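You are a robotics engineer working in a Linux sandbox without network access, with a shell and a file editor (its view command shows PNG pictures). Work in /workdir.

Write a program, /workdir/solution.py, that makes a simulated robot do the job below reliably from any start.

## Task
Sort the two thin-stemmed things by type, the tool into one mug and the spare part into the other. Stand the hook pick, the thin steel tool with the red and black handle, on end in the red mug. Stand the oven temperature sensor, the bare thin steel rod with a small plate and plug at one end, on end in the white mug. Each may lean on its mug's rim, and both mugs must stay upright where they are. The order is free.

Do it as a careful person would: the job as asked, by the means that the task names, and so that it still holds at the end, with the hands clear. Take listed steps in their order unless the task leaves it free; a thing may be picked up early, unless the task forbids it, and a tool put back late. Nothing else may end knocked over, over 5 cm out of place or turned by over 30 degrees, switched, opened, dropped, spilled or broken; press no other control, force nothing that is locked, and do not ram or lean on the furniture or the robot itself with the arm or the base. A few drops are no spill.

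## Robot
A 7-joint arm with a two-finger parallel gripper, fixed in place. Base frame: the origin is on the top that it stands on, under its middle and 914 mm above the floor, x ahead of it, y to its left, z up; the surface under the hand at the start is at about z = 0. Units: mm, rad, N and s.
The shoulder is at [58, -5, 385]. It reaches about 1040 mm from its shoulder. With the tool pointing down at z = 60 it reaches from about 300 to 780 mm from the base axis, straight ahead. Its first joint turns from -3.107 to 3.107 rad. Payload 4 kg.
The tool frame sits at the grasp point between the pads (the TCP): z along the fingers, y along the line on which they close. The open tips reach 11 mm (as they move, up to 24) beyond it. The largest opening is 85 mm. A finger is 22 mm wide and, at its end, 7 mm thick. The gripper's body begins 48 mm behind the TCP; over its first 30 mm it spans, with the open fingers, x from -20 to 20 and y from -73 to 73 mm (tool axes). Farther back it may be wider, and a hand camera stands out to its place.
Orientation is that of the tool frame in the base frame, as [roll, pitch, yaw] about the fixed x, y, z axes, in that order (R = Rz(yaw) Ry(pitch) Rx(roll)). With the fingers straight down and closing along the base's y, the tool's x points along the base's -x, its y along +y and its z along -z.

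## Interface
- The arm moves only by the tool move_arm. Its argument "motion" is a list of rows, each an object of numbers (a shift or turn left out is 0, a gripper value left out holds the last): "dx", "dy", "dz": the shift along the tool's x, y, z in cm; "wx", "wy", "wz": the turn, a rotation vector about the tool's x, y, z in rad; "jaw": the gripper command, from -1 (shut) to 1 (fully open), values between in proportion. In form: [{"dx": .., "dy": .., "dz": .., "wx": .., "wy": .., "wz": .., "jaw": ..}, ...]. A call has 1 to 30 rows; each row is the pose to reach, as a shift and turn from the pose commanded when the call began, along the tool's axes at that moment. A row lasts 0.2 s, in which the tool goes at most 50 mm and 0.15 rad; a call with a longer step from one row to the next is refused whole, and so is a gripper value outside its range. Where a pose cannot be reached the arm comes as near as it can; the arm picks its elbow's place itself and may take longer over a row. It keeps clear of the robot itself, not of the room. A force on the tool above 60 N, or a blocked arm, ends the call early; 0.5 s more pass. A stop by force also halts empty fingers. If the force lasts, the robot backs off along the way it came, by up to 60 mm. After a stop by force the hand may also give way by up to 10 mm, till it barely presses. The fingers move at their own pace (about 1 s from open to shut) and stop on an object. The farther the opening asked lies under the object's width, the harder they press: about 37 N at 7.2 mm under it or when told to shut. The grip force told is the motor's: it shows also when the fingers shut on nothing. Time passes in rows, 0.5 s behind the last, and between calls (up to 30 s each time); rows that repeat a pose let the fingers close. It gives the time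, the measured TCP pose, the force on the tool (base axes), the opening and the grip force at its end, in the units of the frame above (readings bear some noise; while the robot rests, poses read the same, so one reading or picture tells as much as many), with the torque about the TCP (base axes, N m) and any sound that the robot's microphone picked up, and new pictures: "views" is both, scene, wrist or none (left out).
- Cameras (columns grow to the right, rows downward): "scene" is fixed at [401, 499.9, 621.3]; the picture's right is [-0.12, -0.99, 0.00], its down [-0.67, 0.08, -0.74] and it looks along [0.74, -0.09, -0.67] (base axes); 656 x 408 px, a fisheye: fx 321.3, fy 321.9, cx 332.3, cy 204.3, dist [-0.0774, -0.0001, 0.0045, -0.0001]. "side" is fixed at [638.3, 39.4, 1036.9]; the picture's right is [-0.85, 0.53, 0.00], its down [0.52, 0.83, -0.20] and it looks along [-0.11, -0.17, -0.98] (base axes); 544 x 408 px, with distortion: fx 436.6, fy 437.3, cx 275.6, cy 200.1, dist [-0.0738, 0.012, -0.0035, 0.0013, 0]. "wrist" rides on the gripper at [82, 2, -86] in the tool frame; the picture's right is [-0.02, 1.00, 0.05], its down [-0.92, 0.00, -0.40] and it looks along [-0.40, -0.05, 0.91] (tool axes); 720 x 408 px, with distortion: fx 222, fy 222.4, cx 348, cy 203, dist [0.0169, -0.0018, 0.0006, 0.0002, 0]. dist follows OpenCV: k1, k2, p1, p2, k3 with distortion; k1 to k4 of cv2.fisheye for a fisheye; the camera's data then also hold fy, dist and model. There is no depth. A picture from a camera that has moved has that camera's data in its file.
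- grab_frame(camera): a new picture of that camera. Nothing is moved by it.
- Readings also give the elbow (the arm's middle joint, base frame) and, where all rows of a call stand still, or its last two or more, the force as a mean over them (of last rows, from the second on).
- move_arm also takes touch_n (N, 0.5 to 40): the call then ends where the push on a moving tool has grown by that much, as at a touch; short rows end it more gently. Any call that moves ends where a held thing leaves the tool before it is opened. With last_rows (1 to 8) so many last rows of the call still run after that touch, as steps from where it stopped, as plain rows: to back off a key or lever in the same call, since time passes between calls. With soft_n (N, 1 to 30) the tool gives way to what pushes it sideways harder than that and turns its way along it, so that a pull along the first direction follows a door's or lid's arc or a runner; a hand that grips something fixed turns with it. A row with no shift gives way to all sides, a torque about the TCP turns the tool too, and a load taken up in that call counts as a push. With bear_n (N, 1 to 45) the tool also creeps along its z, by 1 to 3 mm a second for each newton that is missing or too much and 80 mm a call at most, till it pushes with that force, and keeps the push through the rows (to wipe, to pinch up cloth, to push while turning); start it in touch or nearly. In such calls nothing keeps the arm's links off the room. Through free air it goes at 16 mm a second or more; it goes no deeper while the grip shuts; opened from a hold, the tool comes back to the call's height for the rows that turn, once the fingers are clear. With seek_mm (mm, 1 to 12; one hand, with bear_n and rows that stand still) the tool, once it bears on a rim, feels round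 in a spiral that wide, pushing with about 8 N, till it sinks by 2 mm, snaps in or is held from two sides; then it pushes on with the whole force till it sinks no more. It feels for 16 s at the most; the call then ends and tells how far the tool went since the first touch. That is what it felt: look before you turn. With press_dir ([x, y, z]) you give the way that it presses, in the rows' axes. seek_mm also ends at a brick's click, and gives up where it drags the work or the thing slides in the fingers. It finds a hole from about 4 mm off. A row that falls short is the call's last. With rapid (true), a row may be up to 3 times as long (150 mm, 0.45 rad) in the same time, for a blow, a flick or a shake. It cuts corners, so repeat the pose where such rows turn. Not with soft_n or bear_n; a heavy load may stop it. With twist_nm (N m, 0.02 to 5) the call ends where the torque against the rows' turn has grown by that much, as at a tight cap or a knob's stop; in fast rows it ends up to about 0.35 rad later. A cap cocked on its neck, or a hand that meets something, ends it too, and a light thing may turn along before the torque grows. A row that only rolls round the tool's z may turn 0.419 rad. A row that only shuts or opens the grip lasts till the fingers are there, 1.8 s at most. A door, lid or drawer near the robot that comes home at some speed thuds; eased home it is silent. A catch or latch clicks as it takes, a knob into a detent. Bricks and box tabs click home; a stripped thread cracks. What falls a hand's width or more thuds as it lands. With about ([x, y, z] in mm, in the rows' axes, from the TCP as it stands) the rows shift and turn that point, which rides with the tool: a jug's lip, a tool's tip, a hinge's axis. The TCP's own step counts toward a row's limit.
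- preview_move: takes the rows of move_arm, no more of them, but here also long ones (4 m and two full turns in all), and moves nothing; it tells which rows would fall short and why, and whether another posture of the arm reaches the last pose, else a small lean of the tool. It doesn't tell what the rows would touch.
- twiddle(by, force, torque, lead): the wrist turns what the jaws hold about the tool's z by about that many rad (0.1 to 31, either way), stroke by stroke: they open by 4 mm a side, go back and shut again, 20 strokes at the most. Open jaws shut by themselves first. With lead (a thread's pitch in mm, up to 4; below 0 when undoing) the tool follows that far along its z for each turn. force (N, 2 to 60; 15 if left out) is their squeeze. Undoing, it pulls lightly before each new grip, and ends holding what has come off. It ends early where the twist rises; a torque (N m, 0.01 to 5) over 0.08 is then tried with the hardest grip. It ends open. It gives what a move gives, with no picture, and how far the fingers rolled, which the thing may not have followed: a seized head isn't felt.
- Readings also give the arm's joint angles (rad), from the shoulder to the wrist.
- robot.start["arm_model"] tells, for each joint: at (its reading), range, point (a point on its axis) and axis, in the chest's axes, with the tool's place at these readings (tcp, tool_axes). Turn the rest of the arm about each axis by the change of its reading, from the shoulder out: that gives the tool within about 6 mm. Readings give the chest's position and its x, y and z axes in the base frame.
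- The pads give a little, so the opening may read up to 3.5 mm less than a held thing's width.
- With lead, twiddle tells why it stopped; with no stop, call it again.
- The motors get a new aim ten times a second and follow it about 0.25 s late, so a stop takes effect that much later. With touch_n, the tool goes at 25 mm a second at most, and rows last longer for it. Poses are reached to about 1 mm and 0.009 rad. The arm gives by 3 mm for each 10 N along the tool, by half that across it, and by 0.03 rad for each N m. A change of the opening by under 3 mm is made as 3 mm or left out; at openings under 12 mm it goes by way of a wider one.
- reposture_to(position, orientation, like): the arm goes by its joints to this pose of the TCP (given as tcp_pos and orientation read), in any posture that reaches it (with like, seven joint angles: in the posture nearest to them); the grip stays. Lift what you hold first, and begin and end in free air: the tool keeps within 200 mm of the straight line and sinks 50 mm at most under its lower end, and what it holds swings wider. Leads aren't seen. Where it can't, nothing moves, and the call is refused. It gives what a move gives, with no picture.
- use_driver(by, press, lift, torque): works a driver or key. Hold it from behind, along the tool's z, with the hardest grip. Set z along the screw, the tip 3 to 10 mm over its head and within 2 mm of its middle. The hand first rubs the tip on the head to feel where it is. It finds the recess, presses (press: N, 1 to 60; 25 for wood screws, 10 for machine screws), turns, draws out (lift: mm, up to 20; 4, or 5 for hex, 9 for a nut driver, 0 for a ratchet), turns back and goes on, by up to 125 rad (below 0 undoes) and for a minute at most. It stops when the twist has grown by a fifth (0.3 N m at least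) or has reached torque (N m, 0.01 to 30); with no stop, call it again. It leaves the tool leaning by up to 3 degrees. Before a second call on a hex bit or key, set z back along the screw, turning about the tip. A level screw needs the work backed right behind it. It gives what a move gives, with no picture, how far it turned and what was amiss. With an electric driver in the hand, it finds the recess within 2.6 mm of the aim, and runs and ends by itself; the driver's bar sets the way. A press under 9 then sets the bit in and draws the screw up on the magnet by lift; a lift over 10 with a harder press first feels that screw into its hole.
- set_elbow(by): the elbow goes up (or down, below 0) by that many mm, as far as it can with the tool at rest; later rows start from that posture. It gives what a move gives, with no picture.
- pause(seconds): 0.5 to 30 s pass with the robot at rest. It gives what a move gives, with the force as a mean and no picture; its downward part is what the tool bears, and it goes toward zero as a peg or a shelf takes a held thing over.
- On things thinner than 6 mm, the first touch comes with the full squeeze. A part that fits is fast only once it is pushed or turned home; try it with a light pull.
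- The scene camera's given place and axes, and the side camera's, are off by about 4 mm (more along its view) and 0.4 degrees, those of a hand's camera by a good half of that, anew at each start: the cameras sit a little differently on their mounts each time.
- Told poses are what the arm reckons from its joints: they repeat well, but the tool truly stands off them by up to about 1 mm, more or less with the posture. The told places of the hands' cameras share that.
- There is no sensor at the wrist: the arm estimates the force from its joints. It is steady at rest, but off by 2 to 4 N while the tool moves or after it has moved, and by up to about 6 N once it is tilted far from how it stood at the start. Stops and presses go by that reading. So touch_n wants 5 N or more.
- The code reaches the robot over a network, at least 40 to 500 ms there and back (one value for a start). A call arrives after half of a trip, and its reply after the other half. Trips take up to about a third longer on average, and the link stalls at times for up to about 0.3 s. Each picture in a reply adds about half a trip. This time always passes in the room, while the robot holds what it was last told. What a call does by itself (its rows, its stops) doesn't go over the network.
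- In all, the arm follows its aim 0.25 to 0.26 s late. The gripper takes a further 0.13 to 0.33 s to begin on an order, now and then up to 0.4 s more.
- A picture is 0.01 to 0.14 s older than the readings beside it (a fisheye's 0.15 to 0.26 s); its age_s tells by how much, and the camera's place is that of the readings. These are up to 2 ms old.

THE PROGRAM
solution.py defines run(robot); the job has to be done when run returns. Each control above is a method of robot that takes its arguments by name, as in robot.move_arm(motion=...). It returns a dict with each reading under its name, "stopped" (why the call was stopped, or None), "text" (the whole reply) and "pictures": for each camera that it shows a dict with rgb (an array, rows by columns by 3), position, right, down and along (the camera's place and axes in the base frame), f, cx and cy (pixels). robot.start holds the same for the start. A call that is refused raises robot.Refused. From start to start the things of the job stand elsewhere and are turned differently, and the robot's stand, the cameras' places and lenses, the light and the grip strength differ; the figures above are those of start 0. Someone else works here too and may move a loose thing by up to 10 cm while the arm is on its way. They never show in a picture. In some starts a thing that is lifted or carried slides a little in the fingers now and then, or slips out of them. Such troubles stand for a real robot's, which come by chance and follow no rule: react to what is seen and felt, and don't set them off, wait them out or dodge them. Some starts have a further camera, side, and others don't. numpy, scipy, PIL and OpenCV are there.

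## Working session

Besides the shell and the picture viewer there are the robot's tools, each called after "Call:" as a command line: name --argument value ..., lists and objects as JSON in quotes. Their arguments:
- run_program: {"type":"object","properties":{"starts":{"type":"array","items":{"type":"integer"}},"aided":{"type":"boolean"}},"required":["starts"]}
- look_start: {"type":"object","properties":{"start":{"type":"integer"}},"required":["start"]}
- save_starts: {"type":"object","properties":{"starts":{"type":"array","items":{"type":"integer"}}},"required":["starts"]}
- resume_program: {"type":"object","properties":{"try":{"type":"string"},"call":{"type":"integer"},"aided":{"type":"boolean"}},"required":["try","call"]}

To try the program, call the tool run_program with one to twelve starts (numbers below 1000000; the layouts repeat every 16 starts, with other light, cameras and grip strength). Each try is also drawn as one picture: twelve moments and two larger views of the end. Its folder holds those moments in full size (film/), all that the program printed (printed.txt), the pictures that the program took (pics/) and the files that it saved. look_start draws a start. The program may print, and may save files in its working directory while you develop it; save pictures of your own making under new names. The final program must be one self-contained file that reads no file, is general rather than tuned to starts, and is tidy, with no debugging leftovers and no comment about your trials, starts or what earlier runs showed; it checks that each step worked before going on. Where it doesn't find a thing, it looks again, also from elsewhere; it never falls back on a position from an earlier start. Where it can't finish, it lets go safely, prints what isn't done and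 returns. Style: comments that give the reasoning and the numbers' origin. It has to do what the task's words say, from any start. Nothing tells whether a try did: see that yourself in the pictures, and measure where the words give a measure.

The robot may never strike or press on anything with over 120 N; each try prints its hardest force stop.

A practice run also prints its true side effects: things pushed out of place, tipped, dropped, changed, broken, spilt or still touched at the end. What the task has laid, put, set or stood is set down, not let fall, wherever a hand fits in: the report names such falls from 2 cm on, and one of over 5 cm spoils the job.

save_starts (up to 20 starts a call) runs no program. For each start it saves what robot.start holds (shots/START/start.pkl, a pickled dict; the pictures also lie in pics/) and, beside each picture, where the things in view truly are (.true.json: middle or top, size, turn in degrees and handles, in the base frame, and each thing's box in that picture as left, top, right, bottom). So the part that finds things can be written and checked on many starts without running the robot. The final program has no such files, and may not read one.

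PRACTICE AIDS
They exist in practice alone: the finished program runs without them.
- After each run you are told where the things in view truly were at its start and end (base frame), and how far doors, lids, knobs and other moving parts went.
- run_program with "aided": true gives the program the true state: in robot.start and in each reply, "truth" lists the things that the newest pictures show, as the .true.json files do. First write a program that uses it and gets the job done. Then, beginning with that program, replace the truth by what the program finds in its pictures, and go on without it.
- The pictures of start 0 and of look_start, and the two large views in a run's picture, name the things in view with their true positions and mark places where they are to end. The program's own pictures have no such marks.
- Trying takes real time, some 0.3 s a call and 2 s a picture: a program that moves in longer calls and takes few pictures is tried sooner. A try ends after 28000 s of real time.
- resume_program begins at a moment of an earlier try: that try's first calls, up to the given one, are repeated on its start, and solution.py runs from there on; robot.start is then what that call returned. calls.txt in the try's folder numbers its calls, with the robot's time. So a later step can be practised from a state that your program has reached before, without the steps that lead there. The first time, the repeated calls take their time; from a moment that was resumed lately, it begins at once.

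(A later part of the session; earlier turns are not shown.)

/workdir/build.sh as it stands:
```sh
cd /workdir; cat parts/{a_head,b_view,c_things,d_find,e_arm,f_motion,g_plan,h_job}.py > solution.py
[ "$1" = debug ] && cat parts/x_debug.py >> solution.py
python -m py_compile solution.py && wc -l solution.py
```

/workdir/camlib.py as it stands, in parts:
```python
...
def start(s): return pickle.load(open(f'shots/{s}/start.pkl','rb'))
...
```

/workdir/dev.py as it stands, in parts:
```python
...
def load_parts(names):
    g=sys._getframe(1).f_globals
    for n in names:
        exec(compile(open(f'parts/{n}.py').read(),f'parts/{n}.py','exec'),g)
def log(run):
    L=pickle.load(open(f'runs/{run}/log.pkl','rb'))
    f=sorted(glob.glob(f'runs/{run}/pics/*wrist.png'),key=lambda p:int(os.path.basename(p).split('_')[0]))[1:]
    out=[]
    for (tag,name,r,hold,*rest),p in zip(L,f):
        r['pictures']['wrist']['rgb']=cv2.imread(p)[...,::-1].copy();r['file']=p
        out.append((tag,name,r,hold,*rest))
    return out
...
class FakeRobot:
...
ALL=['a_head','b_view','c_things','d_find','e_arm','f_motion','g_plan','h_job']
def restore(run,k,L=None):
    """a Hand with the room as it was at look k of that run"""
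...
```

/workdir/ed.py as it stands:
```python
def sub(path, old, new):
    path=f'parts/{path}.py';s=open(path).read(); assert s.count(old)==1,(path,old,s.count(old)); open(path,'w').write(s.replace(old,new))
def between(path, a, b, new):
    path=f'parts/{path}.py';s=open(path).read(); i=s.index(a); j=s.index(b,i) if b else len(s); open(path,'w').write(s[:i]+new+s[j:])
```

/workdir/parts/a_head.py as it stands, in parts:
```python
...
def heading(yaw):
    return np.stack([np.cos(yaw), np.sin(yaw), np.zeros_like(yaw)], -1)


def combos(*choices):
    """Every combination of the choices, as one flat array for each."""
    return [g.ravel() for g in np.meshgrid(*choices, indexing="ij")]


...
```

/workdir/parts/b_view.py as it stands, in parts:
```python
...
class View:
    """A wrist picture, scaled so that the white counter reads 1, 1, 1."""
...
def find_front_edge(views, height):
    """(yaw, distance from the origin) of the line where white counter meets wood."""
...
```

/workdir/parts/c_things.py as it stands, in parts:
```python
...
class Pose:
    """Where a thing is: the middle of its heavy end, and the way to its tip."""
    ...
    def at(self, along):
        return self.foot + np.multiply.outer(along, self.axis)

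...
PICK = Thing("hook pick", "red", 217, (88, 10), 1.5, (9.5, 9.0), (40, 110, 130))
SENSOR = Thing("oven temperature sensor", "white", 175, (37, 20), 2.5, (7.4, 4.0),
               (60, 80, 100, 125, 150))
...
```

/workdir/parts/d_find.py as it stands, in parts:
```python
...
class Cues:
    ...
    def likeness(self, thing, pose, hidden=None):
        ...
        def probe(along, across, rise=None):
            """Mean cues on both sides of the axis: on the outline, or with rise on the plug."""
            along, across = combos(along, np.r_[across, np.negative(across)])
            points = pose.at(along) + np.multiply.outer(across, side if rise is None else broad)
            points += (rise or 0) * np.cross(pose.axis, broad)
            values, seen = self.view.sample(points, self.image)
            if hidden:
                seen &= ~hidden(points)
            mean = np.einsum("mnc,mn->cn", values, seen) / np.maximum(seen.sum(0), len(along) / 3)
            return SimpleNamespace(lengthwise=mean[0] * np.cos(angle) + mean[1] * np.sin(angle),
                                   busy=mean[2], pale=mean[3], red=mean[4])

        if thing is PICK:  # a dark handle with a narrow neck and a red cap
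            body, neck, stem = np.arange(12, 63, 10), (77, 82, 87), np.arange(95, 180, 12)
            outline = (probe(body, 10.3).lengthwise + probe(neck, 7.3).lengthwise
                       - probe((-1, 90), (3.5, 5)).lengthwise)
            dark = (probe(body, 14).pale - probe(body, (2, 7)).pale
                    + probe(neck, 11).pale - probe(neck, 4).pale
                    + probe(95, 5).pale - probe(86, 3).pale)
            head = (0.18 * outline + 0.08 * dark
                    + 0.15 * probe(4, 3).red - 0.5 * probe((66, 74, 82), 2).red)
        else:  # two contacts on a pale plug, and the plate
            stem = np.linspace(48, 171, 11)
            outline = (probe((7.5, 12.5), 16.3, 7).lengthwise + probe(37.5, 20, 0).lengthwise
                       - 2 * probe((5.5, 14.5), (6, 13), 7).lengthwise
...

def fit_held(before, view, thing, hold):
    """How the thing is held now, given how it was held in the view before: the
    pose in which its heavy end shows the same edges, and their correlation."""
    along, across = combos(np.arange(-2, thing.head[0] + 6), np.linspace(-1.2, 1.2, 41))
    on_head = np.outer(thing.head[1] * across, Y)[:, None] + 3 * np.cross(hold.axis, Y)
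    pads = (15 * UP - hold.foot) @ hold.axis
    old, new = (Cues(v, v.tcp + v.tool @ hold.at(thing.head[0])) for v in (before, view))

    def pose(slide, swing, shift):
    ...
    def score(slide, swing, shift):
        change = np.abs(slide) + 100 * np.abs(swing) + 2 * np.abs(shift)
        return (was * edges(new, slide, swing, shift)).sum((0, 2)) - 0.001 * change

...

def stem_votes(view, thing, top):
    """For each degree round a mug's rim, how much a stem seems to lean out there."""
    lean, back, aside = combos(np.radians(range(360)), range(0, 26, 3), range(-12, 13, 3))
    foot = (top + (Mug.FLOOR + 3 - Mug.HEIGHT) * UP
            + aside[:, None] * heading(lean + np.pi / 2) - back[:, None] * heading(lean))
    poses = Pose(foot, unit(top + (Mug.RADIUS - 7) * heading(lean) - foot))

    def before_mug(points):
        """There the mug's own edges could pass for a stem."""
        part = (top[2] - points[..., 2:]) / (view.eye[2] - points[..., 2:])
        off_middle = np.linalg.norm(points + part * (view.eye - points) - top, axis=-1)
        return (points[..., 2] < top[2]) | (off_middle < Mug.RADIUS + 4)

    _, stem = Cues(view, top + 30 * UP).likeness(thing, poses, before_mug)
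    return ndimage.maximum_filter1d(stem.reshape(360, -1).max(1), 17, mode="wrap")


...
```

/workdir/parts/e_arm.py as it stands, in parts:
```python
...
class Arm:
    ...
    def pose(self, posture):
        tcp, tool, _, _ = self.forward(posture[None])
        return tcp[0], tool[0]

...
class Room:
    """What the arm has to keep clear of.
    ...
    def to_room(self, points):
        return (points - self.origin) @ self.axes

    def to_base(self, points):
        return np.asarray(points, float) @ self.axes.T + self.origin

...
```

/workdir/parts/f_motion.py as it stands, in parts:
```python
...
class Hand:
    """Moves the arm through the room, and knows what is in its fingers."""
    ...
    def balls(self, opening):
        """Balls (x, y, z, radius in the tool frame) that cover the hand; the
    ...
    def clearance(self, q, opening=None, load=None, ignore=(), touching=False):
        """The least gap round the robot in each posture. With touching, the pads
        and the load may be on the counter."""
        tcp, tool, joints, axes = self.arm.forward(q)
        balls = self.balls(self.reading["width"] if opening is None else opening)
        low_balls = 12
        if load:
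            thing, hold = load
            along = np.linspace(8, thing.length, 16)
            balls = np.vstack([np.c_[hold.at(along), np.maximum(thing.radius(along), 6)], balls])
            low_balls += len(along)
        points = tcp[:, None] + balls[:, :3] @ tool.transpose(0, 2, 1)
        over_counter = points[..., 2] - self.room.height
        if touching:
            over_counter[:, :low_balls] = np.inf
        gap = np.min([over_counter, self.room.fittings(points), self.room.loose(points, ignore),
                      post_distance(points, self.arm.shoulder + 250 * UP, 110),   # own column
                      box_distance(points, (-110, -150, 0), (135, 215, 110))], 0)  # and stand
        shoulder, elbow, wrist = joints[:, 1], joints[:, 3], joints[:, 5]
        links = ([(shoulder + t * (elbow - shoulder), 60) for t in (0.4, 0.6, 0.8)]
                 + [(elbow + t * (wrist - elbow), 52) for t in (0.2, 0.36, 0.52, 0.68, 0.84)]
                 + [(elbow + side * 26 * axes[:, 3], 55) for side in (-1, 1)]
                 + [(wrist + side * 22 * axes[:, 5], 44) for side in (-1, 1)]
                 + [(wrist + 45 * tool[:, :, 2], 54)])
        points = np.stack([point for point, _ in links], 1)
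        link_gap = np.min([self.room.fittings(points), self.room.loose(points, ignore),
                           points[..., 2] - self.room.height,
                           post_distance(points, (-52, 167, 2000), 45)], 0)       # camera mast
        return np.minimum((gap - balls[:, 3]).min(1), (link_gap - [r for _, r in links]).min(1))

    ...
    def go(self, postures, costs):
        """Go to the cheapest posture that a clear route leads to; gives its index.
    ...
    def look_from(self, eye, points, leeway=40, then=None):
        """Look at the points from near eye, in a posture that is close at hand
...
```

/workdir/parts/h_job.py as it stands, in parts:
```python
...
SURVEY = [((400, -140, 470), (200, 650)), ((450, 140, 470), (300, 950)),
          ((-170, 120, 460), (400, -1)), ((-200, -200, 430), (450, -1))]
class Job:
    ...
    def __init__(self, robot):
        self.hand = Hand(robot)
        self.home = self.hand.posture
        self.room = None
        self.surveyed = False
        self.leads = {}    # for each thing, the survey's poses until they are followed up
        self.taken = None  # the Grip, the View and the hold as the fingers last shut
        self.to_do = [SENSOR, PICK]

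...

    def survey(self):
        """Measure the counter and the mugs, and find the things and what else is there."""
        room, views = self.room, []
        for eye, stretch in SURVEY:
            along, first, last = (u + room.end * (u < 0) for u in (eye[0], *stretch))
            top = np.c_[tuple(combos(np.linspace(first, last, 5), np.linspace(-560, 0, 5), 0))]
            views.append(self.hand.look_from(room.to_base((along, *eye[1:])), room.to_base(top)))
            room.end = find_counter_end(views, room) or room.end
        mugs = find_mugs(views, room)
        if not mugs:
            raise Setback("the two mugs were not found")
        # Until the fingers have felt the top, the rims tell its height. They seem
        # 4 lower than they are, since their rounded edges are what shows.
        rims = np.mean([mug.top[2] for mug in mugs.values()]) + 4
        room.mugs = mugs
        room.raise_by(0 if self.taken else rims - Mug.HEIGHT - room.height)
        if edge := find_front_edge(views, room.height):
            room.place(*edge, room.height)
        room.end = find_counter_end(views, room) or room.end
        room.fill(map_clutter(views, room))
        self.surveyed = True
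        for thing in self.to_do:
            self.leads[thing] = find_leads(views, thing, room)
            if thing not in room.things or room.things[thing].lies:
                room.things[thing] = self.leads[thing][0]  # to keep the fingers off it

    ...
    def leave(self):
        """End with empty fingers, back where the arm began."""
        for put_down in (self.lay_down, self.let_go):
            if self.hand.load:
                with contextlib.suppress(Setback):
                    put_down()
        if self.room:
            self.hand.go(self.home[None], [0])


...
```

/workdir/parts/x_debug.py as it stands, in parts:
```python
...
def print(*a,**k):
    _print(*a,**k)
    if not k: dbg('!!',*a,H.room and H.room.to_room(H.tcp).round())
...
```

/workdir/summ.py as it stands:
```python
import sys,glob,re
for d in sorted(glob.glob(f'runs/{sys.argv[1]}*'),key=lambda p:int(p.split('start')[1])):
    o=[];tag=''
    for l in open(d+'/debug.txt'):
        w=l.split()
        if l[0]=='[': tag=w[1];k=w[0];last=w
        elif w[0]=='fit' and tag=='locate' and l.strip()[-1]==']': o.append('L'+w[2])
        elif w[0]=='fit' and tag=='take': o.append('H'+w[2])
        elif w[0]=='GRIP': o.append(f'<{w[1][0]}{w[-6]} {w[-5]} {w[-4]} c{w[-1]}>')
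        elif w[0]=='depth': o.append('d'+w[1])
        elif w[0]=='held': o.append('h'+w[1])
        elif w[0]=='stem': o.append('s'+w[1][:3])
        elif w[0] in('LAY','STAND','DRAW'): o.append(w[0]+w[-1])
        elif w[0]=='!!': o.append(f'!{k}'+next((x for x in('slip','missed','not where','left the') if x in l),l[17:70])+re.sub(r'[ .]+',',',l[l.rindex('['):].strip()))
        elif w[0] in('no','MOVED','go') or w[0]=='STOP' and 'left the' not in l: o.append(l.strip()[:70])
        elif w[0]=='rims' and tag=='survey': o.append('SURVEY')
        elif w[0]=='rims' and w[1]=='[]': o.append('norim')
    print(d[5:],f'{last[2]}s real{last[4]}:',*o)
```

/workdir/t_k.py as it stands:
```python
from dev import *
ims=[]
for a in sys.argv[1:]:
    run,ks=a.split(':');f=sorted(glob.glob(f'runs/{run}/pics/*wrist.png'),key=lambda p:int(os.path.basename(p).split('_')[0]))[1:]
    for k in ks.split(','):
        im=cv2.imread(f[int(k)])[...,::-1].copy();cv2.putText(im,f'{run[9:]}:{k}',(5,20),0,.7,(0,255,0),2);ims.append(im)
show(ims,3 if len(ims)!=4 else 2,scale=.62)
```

Call:
save_starts --starts '[5020,5021,5022,5023,5024,5025,5026,5027,5028,5029,5030,5031,5032,5033,5034,5035,5036,5037,5038,5039]'

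```text
shots/5020: start.pkl, pics/000_scene.true.json, pics/000_wrist.true.json, pics/000_side.true.json
shots/5021: start.pkl, pics/000_scene.true.json, pics/000_wrist.true.json, pics/000_side.true.json
shots/5022: start.pkl, pics/000_scene.true.json, pics/000_wrist.true.json, pics/000_side.true.json
shots/5023: start.pkl, pics/000_scene.true.json, pics/000_wrist.true.json, pics/000_side.true.json
shots/5024: start.pkl, pics/000_scene.true.json, pics/000_wrist.true.json, pics/000_side.true.json
shots/5025: start.pkl, pics/000_scene.true.json, pics/000_wrist.true.json, pics/000_side.true.json
shots/5026: start.pkl, pics/000_scene.true.json, pics/000_wrist.true.json, pics/000_side.true.json
shots/5027: start.pkl, pics/000_scene.true.json, pics/000_wrist.true.json, pics/000_side.true.json
shots/5028: start.pkl, pics/000_scene.true.json, pics/000_wrist.true.json, pics/000_side.true.json
shots/5029: start.pkl, pics/000_scene.true.json, pics/000_wrist.true.json, pics/000_side.true.json
shots/5030: start.pkl, pics/000_scene.true.json, pics/000_wrist.true.json, pics/000_side.true.json
shots/5031: start.pkl, pics/000_scene.true.json, pics/000_wrist.true.json, pics/000_side.true.json
shots/5032: start.pkl, pics/000_scene.true.json, pics/000_wrist.true.json, pics/000_side.true.json
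shots/5033: start.pkl, pics/000_scene.true.json, pics/000_wrist.true.json, pics/000_side.true.json
shots/5034: start.pkl, pics/000_scene.true.json, pics/000_wrist.true.json, pics/000_side.true.json
shots/5035: start.pkl, pics/000_scene.true.json, pics/000_wrist.true.json, pics/000_side.true.json
shots/5036: start.pkl, pics/000_scene.true.json, pics/000_wrist.true.json, pics/000_side.true.json
shots/5037: start.pkl, pics/000_scene.true.json, pics/000_wrist.true.json, pics/000_side.true.json
shots/5038: start.pkl, pics/000_scene.true.json, pics/000_wrist.true.json, pics/000_side.true.json
shots/5039: start.pkl, pics/000_scene.true.json, pics/000_wrist.true.json, pics/000_side.true.json
```

```bash
cd /workdir && export OMP_NUM_THREADS=1 OPENBLAS_NUM_THREADS=1 && cat > t_e.py <<'EOF'
from dev import *
load_parts(ALL)
ref={}
for d in glob.glob('runs/009*')+glob.glob('runs/010*')+glob.glob('runs/012*'):
    s=pickle.load(open(d+'/log.pkl','rb'))[-1][4];ref[int(d.split('start')[1])%16]=(s['yaw'],s['origin']@heading(s['yaw']+np.pi/2))
E=[]
for n in sorted(int(x) for x in os.listdir('shots')):
    e=find_front_edge([View(FakeRobot(n).start)],0)
    if not e: print(n,n%16,'none');continue
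    d=(np.degrees(e[0]-ref[n%16][0]),e[1]-ref[n%16][1]);E.append(d)
    if abs(d[0])>1.5 or abs(d[1])>15: print(n,n%16,np.round(d,1))
print(len(E),np.abs(E).max(0),np.std(E,0))
EOF
python t_e.py
```

```text
6 6 none
11 11 [  0.1 -16.6]
13 13 [  0.2 -20.9]
17 1 [  0.7 -18.3]
28 12 [  0.1 -17.1]
29 13 [  0.4 -20.1]
43 11 [  0.8 -18.9]
44 12 [  1.1 -21.4]
45 13 [  0.2 -18.7]
49 1 [  2.4 -30.8]
50 2 [-1.7  8.1]
53 5 [  2.  -26.4]
5005 13 [  0.4 -19.4]
5011 3 [  3.6 -35.9]
5019 11 [  0.3 -19.5]
5029 5 [  0.5 -17. ]
5035 11 [  0.5 -20.9]
5036 12 [  0.6 -15.2]
5037 13 [  0.2 -23.5]
99 [ 3.61981938 35.88134997] [0.63515833 8.46467237]
```

```bash
cd /workdir && export OMP_NUM_THREADS=1 OPENBLAS_NUM_THREADS=1 && cat > t_sv.py <<'EOF'
from dev import *
load_parts(ALL)
from multiprocessing import Pool
ref={int(d.split('start')[1])%16:d[5:] for d in glob.glob('runs/009*')+glob.glob('runs/010*')+glob.glob('runs/012*')}
def one(n):
    L=pickle.load(open(f'runs/{ref[n%16]}/log.pkl','rb'));true=restore(ref[n%16],5,L);true.reading=dict(true.reading,width=85)
    hand=Hand(FakeRobot(n));e=find_front_edge([hand.lens],0)
    if not e: return n,99,0
    room=hand.room=Room(*e);Q=[hand.posture]
    def tp(q): Q.extend(np.linspace(Q[-1],q,15));hand.reading=dict(hand.reading);hand.reading['joint angles']=q
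    hand._take_posture=tp;hand.look=lambda:None;off=[]
    for k,(eye,stretch) in enumerate(SURVEY):
        along,first,last=(u+room.end*(u<0) for u in(eye[0],*stretch))
        top=np.c_[tuple(combos(np.linspace(first,last,5),np.linspace(-560,0,5),0))]
        hand.look_from(room.to_base((along,*eye[1:])),room.to_base(top))
        t,R=hand.arm.pose(Q[-1]);off.append(room.to_room(t+R@hand.eye)-(along,*eye[1:]))
        if k: room.end=true.room.end
    c=true.clearance(np.array(Q));return n,round(c.min()),round(c[0]),round(np.linalg.norm(off,axis=1).max())
R=Pool().map(one,[11,13,17,28,29,43,44,45,49,50,53]+list(range(5000,5040)),1)
print(sorted(R,key=lambda r:r[1])[:14],np.percentile([r[3] for r in R],[50,90,100]))
EOF
time python t_sv.py
```

```text
[(5011, -23, -23, 80), (5001, -14, -14, 67), (17, -13, -13, 112), (43, -13, -13, 92), (50, -12, -12, 99), (53, -10, -10, 67), (5035, -9, -9, 67), (11, -8, -8, 53), (28, -8, -8, 53), (5003, -8, -8, 67), (5019, -8, -8, 62), (5020, -8, -8, 67), (5036, -8, -8, 55), (44, -4, -4, 73)] [ 80.  99. 112.]
real	0m20.682s
user	0m38.851s
sys	0m0.845s
```

```bash
cd /workdir && export OMP_NUM_THREADS=1 OPENBLAS_NUM_THREADS=1 && sed -i 's/return n,round(c.min()),round(c\[0\])/return n,round(c[(c>14).argmax():].min()),round(c[0]),round(c.min())/; s/r\[3\] for r in R/r[-1] for r in R/' t_sv.py && python t_sv.py; tail -3 solution.py
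```

```text
[(5037, 3, -3, -3, 64), (44, 4, -4, -4, 73), (5029, 7, 52, 7, 83), (5023, 11, 15, 11, 112), (5004, 13, -3, -3, 83), (11, 14, -8, -8, 53), (13, 14, -3, -3, 84), (17, 14, -13, -13, 112), (28, 14, -8, -8, 53), (5001, 14, -14, -14, 67), (5003, 14, -8, -8, 67), (5020, 14, -8, -8, 67), (5033, 14, 3, 3, 86), (50, 15, -12, -12, 99)] [ 80.  99. 112.]
def run(robot):
    try: _run(robot)
    finally: pickle.dump(LOG,open('log.pkl','wb'))
```

```bash
cd /workdir && export OMP_NUM_THREADS=1 OPENBLAS_NUM_THREADS=1 && cat > t_st.py <<'EOF'
from dev import *
load_parts(ALL);np.set_printoptions(precision=0,suppress=True,linewidth=200)
ref={int(d.split('start')[1])%16:d[5:] for d in glob.glob('runs/009*')+glob.glob('runs/010*')+glob.glob('runs/012*')}
src=open('parts/f_motion.py').read().replace("        return np.minimum((gap - balls[:, 3]).min(1), (link_gap","        self.dbg=((gap-balls[:,3])[0],(link_gap-[r for _,r in links])[0],points[0])\n        return np.minimum((gap - balls[:, 3]).min(1), (link_gap");exec(src)
for n in [5011,5001,17,43,50,53,5035,28,5003,5020,44,5037]:
    L=pickle.load(open(f'runs/{ref[n%16]}/log.pkl','rb'));h=restore(ref[n%16],5,L);q=np.array(FakeRobot(n).start['joint angles'])
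    c=h.clearance(q[None],85);a,b,p=h.dbg;print(n,c,'hand',a.argmin(),a.min().round(),'link',b.argmin(),b.min().round(),h.room.to_room(p[b.argmin()]),'tcp',h.room.to_room(h.arm.pose(q)[0]))
EOF
python t_st.py
```

```text
5011 [-23.] hand 3 105.0 link 8 -23.0 [ 272. -268.  722.] tcp [ 544. -115.  358.]
5001 [-14.] hand 0 88.0 link 8 -14.0 [ 283. -259.  725.] tcp [478. -21. 341.]
17 [-13.] hand 16 118.0 link 8 -13.0 [ 233. -258.  753.] tcp [ 504. -109.  378.]
43 [-13.] hand 16 83.0 link 8 -13.0 [ 183. -258.  779.] tcp [ 469. -142.  398.]
50 [-12.] hand 16 151.0 link 8 -12.0 [ 207. -257.  754.] tcp [458. -75. 383.]
53 [-10.] hand 17 2.0 link 10 -10.0 [ 477. -266.  654.] tcp [ 488. -247.  345.]
5035 [-9.] hand 17 2.0 link 10 -9.0 [ 476. -265.  656.] tcp [ 488. -247.  347.]
28 [-8.] hand 17 0.0 link 10 -8.0 [ 474. -264.  655.] tcp [ 487. -246.  345.]
5003 [-8.] hand 17 3.0 link 10 -8.0 [ 477. -264.  656.] tcp [ 488. -246.  347.]
5020 [-8.] hand 17 -0.0 link 10 -8.0 [ 473. -264.  655.] tcp [ 486. -246.  345.]
44 [-4.] hand 17 -4.0 link 12 -3.0 [ 360. -249.  622.] tcp [ 361. -249.  358.]
5037 [-3.] hand 17 5.0 link 10 -3.0 [ 472. -259.  651.] tcp [ 485. -241.  341.]
```

```bash
cd /workdir && cat > e10.py <<'EOF'
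from ed import *
sub('h_job','''        self.home = self.hand.posture
''','')
between('h_job','    def survey(self)','            room.end = find_counter_end','''    def overlook(self, eye, stretch):
        """A view of a stretch of the counter, given as in SURVEY."""
        room = self.room
        along, first, last = (u + room.end * (u < 0) for u in (eye[0], *stretch))
        top = np.c_[tuple(combos(np.linspace(first, last, 5), np.linspace(-560, 0, 5), 0))]
        return self.hand.look_from(room.to_base((along, *eye[1:])), room.to_base(top))

    def survey(self):
        """Measure the counter and the mugs, and find the things and what else is there."""
        room, views = self.room, []
        for eye, stretch in SURVEY:
            views.append(self.overlook(eye, stretch))
''')
sub('h_job','"""End with empty fingers, back where the arm began."""','"""End with empty fingers, high up in front of the counter."""')
sub('h_job','self.hand.go(self.home[None], [0])','self.overlook(*SURVEY[1])')
EOF
python e10.py; bash build.sh debug
```

```text
1617 solution.py
```

Call:
run_program --starts '[6,5011,5037,53]' --aided true

```text
start 6: the program ran to its end; ended at 566 s after 234 calls; force stops 0; side effects: none; picture: runs/015_start6/film.png
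truly, at the start (base frame, mm): hook pick middle [607.0, -252.0, 9.0], turned -93.0 degrees; mug middle [449.0, 52.0, 46.0], turned 118.0 degrees; oven temperature sensor middle [699.0, -297.0, 4.0], turned 67.0 degrees; mug middle [390.0, -101.0, 46.0], turned 159.0 degrees; driver chuck middle [542.0, -40.0, 197.0], turned to -0.0 degrees (shut 0.0, open 360.0); direction switch middle [607.0, 14.0, 173.0], slid to -4.0 (shut -4.0, open 4.0); driver trigger middle [593.0, -1.0, 154.0], slid to -0.0 (shut 0.0, open 7.0); impact driver middle [609.0, 11.0, 139.0], turned -143.0 degrees; battery pack middle [612.0, 14.0, 19.0], turned -143.0 degrees; battery pack release button middle [657.0, 47.0, 26.0], turned to -0.0 degrees (shut 0.0, open 14.0); knob bezel middle [693.0, -21.0, 3.0], turned -134.0 degrees; range knob middle [676.0, -118.0, 13.0], turned -132.0 degrees; range knob middle [734.0, -76.0, 13.0], turned 134.0 degrees; pliers middle [794.0, -56.0, 5.0], turned 140.0 degrees; knob bezel middle [820.0, -15.0, 3.0], turned -149.0 degrees; pliers handle middle [817.0, -48.0, 5.0], turned to -0.0 degrees (shut 0.0, open 32.0)
truly, at the end (base frame, mm): hook pick middle [432.0, 10.0, 108.0], turned -135.0 degrees; mug middle [449.0, 52.0, 46.0], turned 118.0 degrees; oven temperature sensor middle [414.0, -135.0, 87.0], turned 106.0 degrees; mug middle [390.0, -101.0, 46.0], turned 159.0 degrees; driver chuck middle [542.0, -40.0, 197.0], turned to -0.0 degrees (shut 0.0, open 360.0); direction switch middle [607.0, 14.0, 173.0], slid to -4.0 (shut -4.0, open 4.0); driver trigger middle [593.0, -1.0, 154.0], slid to -0.0 (shut 0.0, open 7.0); impact driver middle [609.0, 11.0, 139.0], turned -143.0 degrees
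truly, parts that move: driver chuck turns from 0 (shut) to 360 (open) degrees: -0 at the start, -0 to -0 on the way, -0 at the end; direction switch slides from -4 (shut) to 4 (open) mm: -4 at the start, -4 to -4 on the way, -4 at the end; driver trigger slides from 0 (shut) to 7 (open) mm: -0 at the start, -0 to -0 on the way, -0 at the end; battery pack release button turns from 0 (shut) to 14 (open) degrees: -0 at the start, -0 to -0 on the way, -0 at the end; pliers handle turns from 0 (shut) to 32 (open) degrees: -0 at the start, -0 to -0 on the way, -0 at the end; plate wall cupboard door turns from 0 (shut) to 105 (open) degrees: 0 at the start, 0 to 0 on the way, 0 at the end; microwave start key slides from 0 (shut) to 2 (open) mm: -0 at the start, -0 to -0 on the way, -0 at the end; microwave nine key slides from 0 (shut) to 2 (open) mm: -0 at the start, -0 to -0 on the way, -0 at the end
Looking again: the fingers missed the oven temperature sensor.
Looking again: the oven temperature sensor slipped out of the fingers.
Looking again: the hook pick slipped out of the fingers.
Looking again: the hook pick slipped out of the fingers.
Looking again: the hook pick slipped out of the fingers.
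Looking again: the hook pick slipped out of the fingers.
Looking again: the hook pick slipped out of the fingers.

start 5011: the program ran to its end; ended at 441 s after 190 calls; force stops 0; side effects: none; picture: runs/015_start5011/film.png
truly, at the start (base frame, mm): hook pick middle [679.0, -197.0, 8.0], turned -88.0 degrees; mug middle [520.0, 67.0, 45.0], turned -120.0 degrees; oven temperature sensor middle [826.0, -271.0, 4.0], turned 94.0 degrees; mug middle [472.0, -145.0, 45.0], turned -143.0 degrees; driver chuck middle [599.0, 91.0, 196.0], turned to -0.0 degrees (shut 0.0, open 360.0); impact driver middle [683.0, 82.0, 139.0], turned 174.0 degrees; battery pack middle [687.0, 82.0, 18.0], turned 174.0 degrees; battery pack release button middle [743.0, 76.0, 25.0], turned to -0.0 degrees (shut 0.0, open 14.0); range knob middle [718.0, -30.0, 12.0], turned -158.0 degrees; knob bezel middle [790.0, 6.0, 2.0], turned -154.0 degrees
truly, at the end (base frame, mm): hook pick middle [510.0, 114.0, 105.0], turned 119.0 degrees; mug middle [520.0, 67.0, 45.0], turned -120.0 degrees; oven temperature sensor middle [498.0, -159.0, 87.0], turned 120.0 degrees; mug middle [471.0, -143.0, 45.0], turned -145.0 degrees; driver chuck middle [599.0, 91.0, 196.0], turned to -0.0 degrees (shut 0.0, open 360.0); direction switch middle [684.0, 86.0, 172.0], slid to -4.0 (shut -4.0, open 4.0); driver trigger middle [664.0, 84.0, 153.0], slid to -0.0 (shut 0.0, open 7.0); impact driver middle [683.0, 82.0, 139.0], turned 174.0 degrees
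truly, parts that move: driver chuck turns from 0 (shut) to 360 (open) degrees: -0 at the start, -0 to -0 on the way, -0 at the end; battery pack release button turns from 0 (shut) to 14 (open) degrees: -0 at the start, -0 to -0 on the way, -0 at the end; direction switch slides from -4 (shut) to 4 (open) mm: -4 at the start, -4 to -4 on the way, -4 at the end; driver trigger slides from 0 (shut) to 7 (open) mm: -0 at the start, -0 to -0 on the way, -0 at the end; microwave start key slides from 0 (shut) to 2 (open) mm: -0 at the start, -0 to -0 on the way, -0 at the end; microwave nine key slides from 0 (shut) to 2 (open) mm: -0 at the start, -0 to -0 on the way, -0 at the end; microwave zero key slides from 0 (shut) to 2 (open) mm: -0 at the start, -0 to -0 on the way, -0 at the end; microwave six key slides from 0 (shut) to 2 (open) mm: -0 at the start, -0 to -0 on the way, -0 at the end
Looking again: the oven temperature sensor is not where it was.
Looking again: the oven temperature sensor slipped out of the fingers.
Looking again: the oven temperature sensor slipped out of the fingers.
Looking again: the oven temperature sensor slipped out of the fingers.

start 5037: the program ran to its end; ended at 732 s after 286 calls; force stops 0; side effects: none; picture: runs/015_start5037/film.png
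truly, at the start (base frame, mm): hook pick middle [642.0, -176.0, 0.0], turned -63.0 degrees; mug middle [446.0, -11.0, 38.0], turned -122.0 degrees; oven temperature sensor middle [846.0, -213.0, -4.0], turned 83.0 degrees; mug middle [432.0, -143.0, 38.0], turned -177.0 degrees; driver chuck middle [580.0, 36.0, 188.0], turned to -0.0 degrees (shut 0.0, open 360.0); driver trigger middle [630.0, 77.0, 145.0], slid to -0.0 (shut 0.0, open 7.0); impact driver middle [645.0, 90.0, 131.0], turned -141.0 degrees; range knob middle [676.0, -11.0, 4.0], turned -118.0 degrees; battery pack middle [648.0, 93.0, 10.0], turned -141.0 degrees; milk frother middle [309.0, -445.0, 159.0], turned 159.0 degrees; knob bezel middle [735.0, 43.0, -6.0], turned -157.0 degrees; range knob middle [777.0, -20.0, 4.0], turned 150.0 degrees
truly, at the end (base frame, mm): hook pick middle [449.0, -33.0, 96.0], turned -101.0 degrees; mug middle [446.0, -10.0, 38.0], turned -122.0 degrees; oven temperature sensor middle [425.0, -157.0, 79.0], turned 30.0 degrees; mug middle [432.0, -143.0, 38.0], turned -177.0 degrees; driver chuck middle [580.0, 36.0, 188.0], turned to -0.0 degrees (shut 0.0, open 360.0); direction switch middle [643.0, 93.0, 164.0], slid to -4.0 (shut -4.0, open 4.0); driver trigger middle [630.0, 77.0, 145.0], slid to -0.0 (shut 0.0, open 7.0); impact driver middle [645.0, 90.0, 131.0], turned -141.0 degrees
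truly, parts that move: driver chuck turns from 0 (shut) to 360 (open) degrees: -0 at the start, -0 to -0 on the way, -0 at the end; driver trigger slides from 0 (shut) to 7 (open) mm: -0 at the start, -0 to -0 on the way, -0 at the end; direction switch slides from -4 (shut) to 4 (open) mm: -4 at the start, -4 to -4 on the way, -4 at the end; battery pack release button turns from 0 (shut) to 14 (open) degrees: -0 at the start, -0 to -0 on the way, -0 at the end; microwave start key slides from 0 (shut) to 2 (open) mm: -0 at the start, -0 to -0 on the way, -0 at the end; microwave nine key slides from 0 (shut) to 2 (open) mm: -0 at the start, -0 to -0 on the way, -0 at the end; microwave zero key slides from 0 (shut) to 2 (open) mm: -0 at the start, -0 to -0 on the way, -0 at the end; pliers handle turns from 0 (shut) to 32 (open) degrees: -0 at the start, -0 to -0 on the way, -0 at the end
Looking again: the oven temperature sensor slipped out of the fingers.
Looking again: the oven temperature sensor slipped out of the fingers.
Looking again: the oven temperature sensor is not where it was.
Looking again: the oven temperature sensor slipped out of the fingers.
Looking again: the hook pick slipped out of the fingers.
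Looking again: the hook pick slipped out of the fingers.
Looking again: the hook pick slipped out of the fingers.
Looking again: the hook pick slipped out of the fingers.
Looking again: a move ended early: the held thing left the tool; the commanded pose is now the measured one.

start 53: the program ran to its end; ended at 471 s after 188 calls; force stops 0; side effects: none; picture: runs/015_start53/film.png
truly, at the start (base frame, mm): hook pick middle [679.0, -111.0, 6.0], turned -73.0 degrees; mug middle [507.0, 116.0, 44.0], turned -39.0 degrees; oven temperature sensor middle [834.0, -134.0, 2.0], turned -104.0 degrees; mug middle [496.0, -100.0, 44.0], turned 121.0 degrees; driver chuck middle [554.0, 147.0, 194.0], turned to -0.0 degrees (shut 0.0, open 360.0); driver trigger middle [618.0, 155.0, 151.0], slid to -0.0 (shut 0.0, open 7.0); direction switch middle [638.0, 161.0, 170.0], slid to -4.0 (shut -4.0, open 4.0); impact driver middle [638.0, 157.0, 137.0], turned -173.0 degrees; milk frother middle [361.0, -384.0, 165.0], turned 173.0 degrees; battery pack middle [642.0, 158.0, 16.0], turned -173.0 degrees; range knob middle [753.0, 21.0, 11.0], turned -113.0 degrees; battery pack release button middle [698.0, 165.0, 23.0], turned to -0.0 degrees (shut 0.0, open 14.0)
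truly, at the end (base frame, mm): hook pick middle [459.0, 113.0, 106.0], turned -156.0 degrees; mug middle [506.0, 116.0, 44.0], turned -38.0 degrees; oven temperature sensor middle [535.0, -121.0, 88.0], turned -176.0 degrees; mug middle [496.0, -100.0, 44.0], turned 121.0 degrees; driver chuck middle [554.0, 147.0, 194.0], turned to -0.0 degrees (shut 0.0, open 360.0); direction switch middle [638.0, 161.0, 170.0], slid to -4.0 (shut -4.0, open 4.0); driver trigger middle [618.0, 155.0, 151.0], slid to -0.0 (shut 0.0, open 7.0); impact driver middle [638.0, 157.0, 137.0], turned -173.0 degrees
truly, parts that move: driver chuck turns from 0 (shut) to 360 (open) degrees: -0 at the start, -0 to -0 on the way, -0 at the end; driver trigger slides from 0 (shut) to 7 (open) mm: -0 at the start, -0 to -0 on the way, -0 at the end; direction switch slides from -4 (shut) to 4 (open) mm: -4 at the start, -4 to -4 on the way, -4 at the end; battery pack release button turns from 0 (shut) to 14 (open) degrees: -0 at the start, -0 to -0 on the way, -0 at the end; microwave start key slides from 0 (shut) to 2 (open) mm: -0 at the start, -0 to -0 on the way, -0 at the end; microwave nine key slides from 0 (shut) to 2 (open) mm: -0 at the start, -0 to -0 on the way, -0 at the end; microwave six key slides from 0 (shut) to 2 (open) mm: -0 at the start, -0 to -0 on the way, -0 at the end; microwave zero key slides from 0 (shut) to 2 (open) mm: -0 at the start, -0 to -0 on the way, -0 at the end
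Starting over: the oven temperature sensor keeps sliding in the fingers.
Looking again: the hook pick slipped out of the fingers.
```

```bash
cd /workdir; python summ.py 013
```

```text
(no output)
```

```bash
cd /workdir && ls -dl --time-style=full-iso runs/01[2-9]* | awk '{print $7,$9}' | cut -c1-8,19- | tail -8; python summ.py 015; ls -l --time-style=full-iso parts/*.py solution.py | awk '{print substr($7,1,8),$9}'; grep -h MOVED runs/015*/debug.txt
```

```text
20:21:01 runs/012_start35
20:18:45 runs/012_start39
20:17:40 runs/012_start4
20:21:42 runs/012_start40
21:08:56 runs/015_start5011
21:14:56 runs/015_start5037
21:09:36 runs/015_start53
21:10:59 runs/015_start6
015_start6 reals realeye: SURVEY L0.59 <o80 p-15 r0 c5291> H0.71 d-0.1 ![7]missed[,722,-362,66,] L0.65 L0.79 <o125 p0 r0 c4959> H0.83 d-0.7 ![11]slip[,704,-338,64,] L0.96 <o125 p0 r-4 c5098> H0.82 d-0.1 h0.57 STAND853 h0.56 d3.4 s0.9 s1.1 L0.92 <h125 p0 r16 c4087> H0.66 d-1.1 no route 0 ![21]slip[,598,-346,110,] L1.01 L0.83 <h125 p0 r-20 c4094> H0.75 d-2.7 ![25]slip[,619,-378,64,] L1.08 L1.09 <h125 p0 r-20 c4126> H0.70 d-2.7 ![29]slip[,657,-402,64,] L1.11 L1.09 <h125 p0 r-20 c4204> H0.66 d-2.8 ![33]slip[,684,-415,64,] L0.88 <h125 p0 r-20 c4181> H0.74 d-2.7 no route 0 ![36]slip[,672,-324,116,] L0.88 L0.95 <h125 p22 r-24 c3738> H0.87 d-3.2 h0.78 STAND573 h0.85 d6.9 s0.8 s0.9 s1.0 s0.8
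015_start53 reals realeye: SURVEY L0.61 <o60 p15 r16 c5322> H0.62 d-10.6 LAY1808 d0.9 L0.59 <o125 p22 r0 c2609> H0.52 d0.1 h0.35 STAND736 h0.33 STAND222 h0.32 STAND368 h0.34 STAND223 h0.32 ![14] the oven temperature sensor keeps sliding in the fin[,445,-321,269,] LAY1608 d0.2 SURVEY L0.84 <h125 p0 r16 c4692> H0.79 d-1.5 ![21]slip[,648,-338,101,] L0.41 L0.82 <h125 p0 r20 c4743> H0.64 d-2.7 h0.82 STAND1183 h0.80 d9.2 s1.1 s0.8 L0.32 L0.59 <o125 p22 r0 c2432> H0.57 d-0.3 h0.48 STAND354 h0.47 d5.3 s0.8 s1.1 s1.1 s0.5
015_start5011 reals realeye: SURVEY L0.61 <o60 p-15 r-12 c5369> H0.46 ![5]not where[,802,-375,67,] L0.58 L0.55 <o80 p-30 r-8 c5224> H0.54 d-0.7 ![9]slip[,789,-443,67,] L0.54 <o60 p-15 r-12 c5539> H0.58 d-1.2 LAY2488 d-0.1 L0.64 <o125 p22 r0 c2604> H0.62 d-0.3 ![15]slip[,380,-167,67,] L0.61 <o125 p22 r0 c2595> H0.64 d-0.4 ![18]slip[,406,-182,97,] L0.67 <o125 p8 r0 c3628> H0.58 d-0.4 h0.59 STAND640 h0.66 d6.3 s1.1 s1.1 L1.11 <h125 p15 r-28 c4599> H0.81 d-3.2 h0.58 STAND1317 h0.55 d7.0 s1.2 s0.4 s1.1 s0.9
015_start5037 reals realeye: SURVEY L0.83 <o80 p0 r-16 c6864> H0.65 d1.1 ![6]slip[,815,-377,64,] L0.52 <o60 p0 r-16 c6315> H0.70 d-1.6 ![9]slip[,812,-359,64,] L0.88 <o80 p0 r-16 c6422> H0.75 ![11]not where[,800,-377,65,] L0.62 L1.01 <o60 p0 r-4 c4195> H0.76 d-0.7 LAY1894 d0.2 L0.61 <o125 p15 r0 c2808> H0.63 d-0.5 ![18]slip[,608,-244,130,] L0.70 L0.83 <o60 p15 r0 c4187> H0.68 d-0.4 LAY1528 d-0.6 L0.71 <o125 p15 r0 c2690> H0.70 d-0.3 h0.42 STAND672 h0.50 d3.1 s1.1 s1.0 L1.09 <h125 p0 r12 c3735> H0.92 d-1.5 ![32]slip[,632,-328,87,] L0.83 L1.09 <h125 p0 r16 c3796> H0.75 d-2.1 ![36]slip[,641,-360,65,] L0.88 <h125 p0 r16 c3839> H0.75 d-1.8 ![39]slip[,643,-357,64,] L0.95 <h125 p0 r16 c3707> H0.79 d-1.9 ![42]slip[,646,-359,64,] ![42]left the[,646,-359,65,] L1.03 L0.94 <h125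 p0 r20 c3864> H0.88 d-2.5 h0.86 STAND911 h0.66 STAND436 h0.70 d5.6 s0.5 s0.7 s1.0 s0.7
20:10:45 parts/a_head.py
20:10:45 parts/b_view.py
20:10:45 parts/c_things.py
20:10:45 parts/d_find.py
20:10:45 parts/e_arm.py
20:10:45 parts/f_motion.py
20:10:45 parts/g_plan.py
20:57:25 parts/h_job.py
16:58:39 parts/kin0.py
17:16:06 parts/x_aided1.py
17:47:42 parts/x_aided2.py
20:04:49 parts/x_debug.py
18:15:02 parts/x_truth.py
20:57:25 solution.py
```

```bash
cd /workdir && export OMP_NUM_THREADS=1 OPENBLAS_NUM_THREADS=1 && sed -i "s/if l\[0\]=='\[': tag=w\[1\];k=w\[0\];last=w/if l[0]=='[': w=w if w[1][0].isalpha() else w[:1]+['']+w[1:];tag=w[1];k=w[0];last=w/" summ.py && python - <<'EOF'
import glob,pickle,numpy as np
R=[]
for d in sum([glob.glob(f'runs/{a}*') for a in('008','009','010','012','015')],[]):
    L=pickle.load(open(d+'/log.pkl','rb'));t=open(d+'/debug.txt').read()
    g=[e[2]['grasp_force'] for e in L if e[0]=='take' and 1.5<e[2]['width']<9]
    R.append((round(np.median(g)),t.count('slipped'),len(g)))
print(*[f'{f}N:{s}/{n}' for f,s,n in sorted(R)])
S=[r for r in R if r[1]];print(len(S),len(R),sum(r[1] for r in S),sum(r[2] for r in S))
EOF
sed -n '/^\[9\]/,/^\[15\]/p' runs/015_start53/debug.txt | grep -v rims | cut -c1-150; python t_k.py 015_start53:9,10,11,12,13,14
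```

```text
19N:0/2 20N:0/3 20N:0/3 20N:1/3 20N:1/4 21N:1/4 22N:1/3 23N:0/2 23N:0/3 23N:3/6 24N:0/3 24N:0/3 25N:0/3 25N:3/6 26N:3/6 30N:0/2 30N:0/3 30N:1/4 30N:7/11 32N:0/3 32N:6/8 33N:1/3 34N:0/2 34N:1/4 35N:1/5 35N:2/5 35N:3/6 37N:0/2 38N:3/7 39N:0/3 39N:0/3 40N:1/4 41N:1/4 42N:2/5
19 34 42 98
[9] take 133.3 real 197 eye [ 771. -366.  129.] w 5.7
  height -3.7 end 940 [-4.0, -4.0]
[10] stand.see_mug 140.8 real 209 eye [ 559. -327.  299.] w 5.7
  held 0.35 d [-8.6  0.  11.4] [ 476. -123.  213.] [([474.0, -125.0, 211.0], -76.0, 54)]
  STAND [234.   0.] 278 736
[11] stand 151.1 real 226 eye [ 533. -261.  259.] w 5.7
  held 0.33 d [ 9.4  0.  33.1] [ 493. -141.  164.] [([489.0, -148.0, 187.0], 60.0, 71)]
  STAND [189. -30.] 224 222
[12] stand 154.3 real 232 eye [ 526. -249.  285.] w 5.7
  held 0.32 d [-8.8  0.  12.7] [ 465. -125.  215.] [([464.0, -127.0, 213.0], 17.0, 70)]
  STAND [234.   0.] 278 368
[13] stand 157.5 real 238 eye [ 533. -261.  262.] w 5.7
  held 0.34 d [ 9.4  0.  33.1] [ 494. -141.  165.] [([489.0, -148.0, 188.0], 60.0, 70)]
  STAND [189. -30.] 224 223
[14] stand 160.8 real 244 eye [ 526. -249.  286.] w 5.7
  held 0.32 d [-8.   0.  12.6] [ 466. -125.  215.] [([464.0, -126.0, 213.0], 17.0, 70)]
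!! Starting over: the oven temperature sensor keeps sliding in the fingers. [ 445. -321.  269.]
  LAY [[269.0, -352.0], [380.0, -216.0]] 1268 1608
  depth 0.2 [-0.7, 3.8, 1.0]
[15] survey 194.1 real 299 eye [ 385. -128.  456.] w 24.0
```

View /workdir/v/a.png

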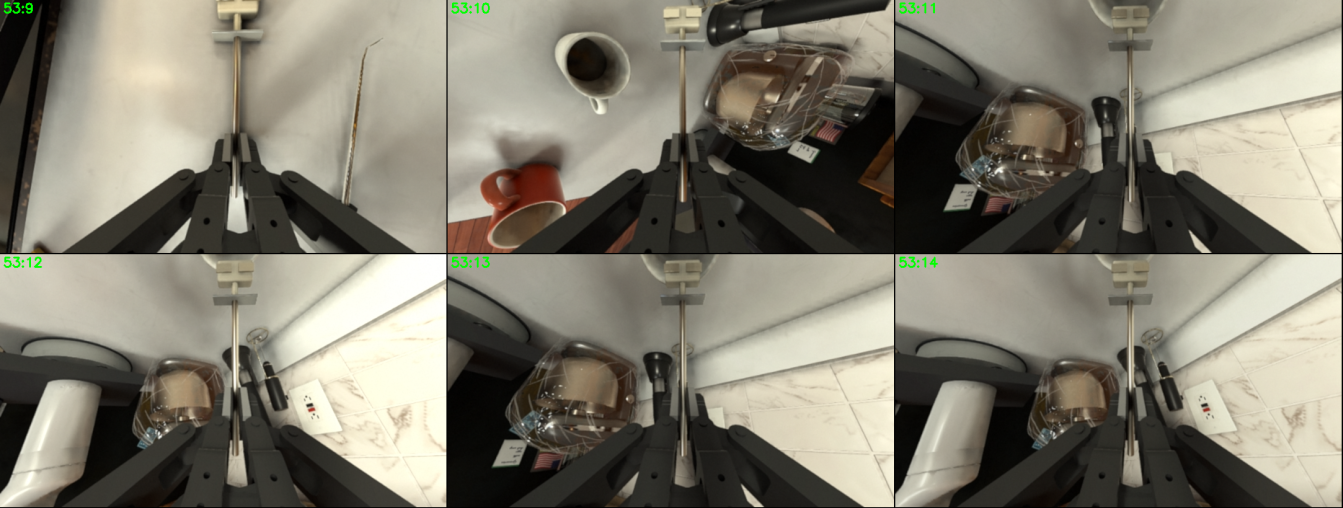

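```bash
cd /workdir && export OMP_NUM_THREADS=1 OPENBLAS_NUM_THREADS=1 && cat > t_hd.py <<'EOF'
from dev import *
load_parts(ALL);np.set_printoptions(precision=1,suppress=True,linewidth=200)
from multiprocessing import Pool
VAR={'now':fit_held}
if len(sys.argv)>1: exec(open(sys.argv[1]).read())
def one(run):
    L=log(run);out=[];ref=None
    for k,(tag,name,r,hold,s) in enumerate(L):
        if tag=='take': ref=r;h0=None
        elif tag in('stand','stand.see_mug') and hold:
            th=PICK if r['width']<4.4 else SENSOR;h0=h0 or Pose(*hold);v=View(r);T=[t for t in r['truth'] if t['name']==th.name]
            if not T: continue
            row={}
            for n,f in VAR.items():
                sc,p=f(View(ref),v,th,h0);row[n]=(sc,np.linalg.norm(v.tcp+v.tool@p.at(th.length/2)-T[0]['centre']))
            out.append((run,k,th.name[0],row))
    return out
R=sum(Pool().map(one,[d[5:] for a in('008','009','010','012','015') for d in sorted(glob.glob(f'runs/{a}*'))],1),[])
for n in VAR:
  for t in 'oh':
    a=np.array([r[3][n] for r in R if r[2]==t]);print(n,t,len(a),'score',np.percentile(a[:,0],[0,10,50]).round(2).tolist(),'err',np.percentile(a[:,1],[50,90,100]),[(r[0][9:],r[1],round(r[3][n][1])) for r in R if r[2]==t and r[3][n][1]>7])
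EOF
cat > var1.py <<'EOF'
import inspect
src=open('parts/d_find.py').read();src=src[src.index('def fit_held'):src.index('def stem_votes')]
a=src.index('    along, across = combos');b=src.index('    pads = ')
def make(name,pts,prior='0.001'):
    s=(src[:a]+pts+"    on_head = (np.outer(across, Y) + np.outer(rise, np.cross(hold.axis, Y)))[:, None]\n"+src[b:]).replace('0.001 * change',prior+' * change');g=dict(globals());exec(s,g);VAR[name]=g['fit_held']
P='''    if thing is PICK:
        along, across, rise = combos(np.arange(-2, 94), np.linspace(-12, 12, 41), 3)
    else:
        along, across, rise = np.hstack([combos(np.arange(-2, 22, .7), np.arange(-18, 18.1, .75), 7), combos(38, np.arange(-22, 22.1, .75), np.arange(-9, 11.1, 1))%s])
'''
make('faces',P%'')
make('faces2',P%', combos(20, np.arange(-18,18.1,.75), np.arange(-8,7,1.5))')
make('faces2p',P%', combos(20, np.arange(-18,18.1,.75), np.arange(-8,7,1.5))','0.003')
EOF
time python t_hd.py var1.py
```

```text
now o 77 score [0.29, 0.34, 0.52] err [ 2.6  6.2 24.4] [('7', 13, 10), ('4', 7, 7), ('4', 8, 9), ('53', 11, 24), ('53', 13, 24), ('53', 34, 7)]
now h 71 score [0.55, 0.65, 0.77] err [ 3.1  4.9 10.9] [('15', 20, 11), ('53', 26, 8), ('53', 27, 7)]
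faces o 77 score [0.34, 0.39, 0.6] err [ 2.8  7.3 25.3] [('7', 15, 9), ('4', 14, 16), ('9', 22, 10), ('4', 7, 8), ('4', 8, 21), ('53', 11, 15), ('53', 13, 25), ('6', 15, 8)]
faces h 71 score [0.55, 0.65, 0.77] err [ 3.1  4.9 10.9] [('15', 20, 11), ('53', 26, 8), ('53', 27, 7)]
faces2 o 77 score [0.33, 0.39, 0.59] err [ 2.7  7.5 25.3] [('7', 15, 9), ('4', 13, 7), ('9', 22, 10), ('4', 7, 8), ('4', 8, 10), ('53', 10, 21), ('53', 13, 25), ('6', 15, 8), ('6', 16, 8)]
faces2 h 71 score [0.55, 0.65, 0.77] err [ 3.1  4.9 10.9] [('15', 20, 11), ('53', 26, 8), ('53', 27, 7)]
faces2p o 77 score [0.29, 0.34, 0.57] err [ 2.3  6.8 10.2] [('7', 15, 9), ('1', 17, 7), ('9', 22, 10), ('4', 7, 8), ('4', 8, 10), ('53', 13, 10), ('6', 15, 7)]
faces2p h 71 score [0.53, 0.64, 0.75] err [2.8 4.7 7.6] [('53', 26, 8), ('53', 27, 7)]
real	3m20.272s
user	5m47.628s
sys	0m40.364s
```

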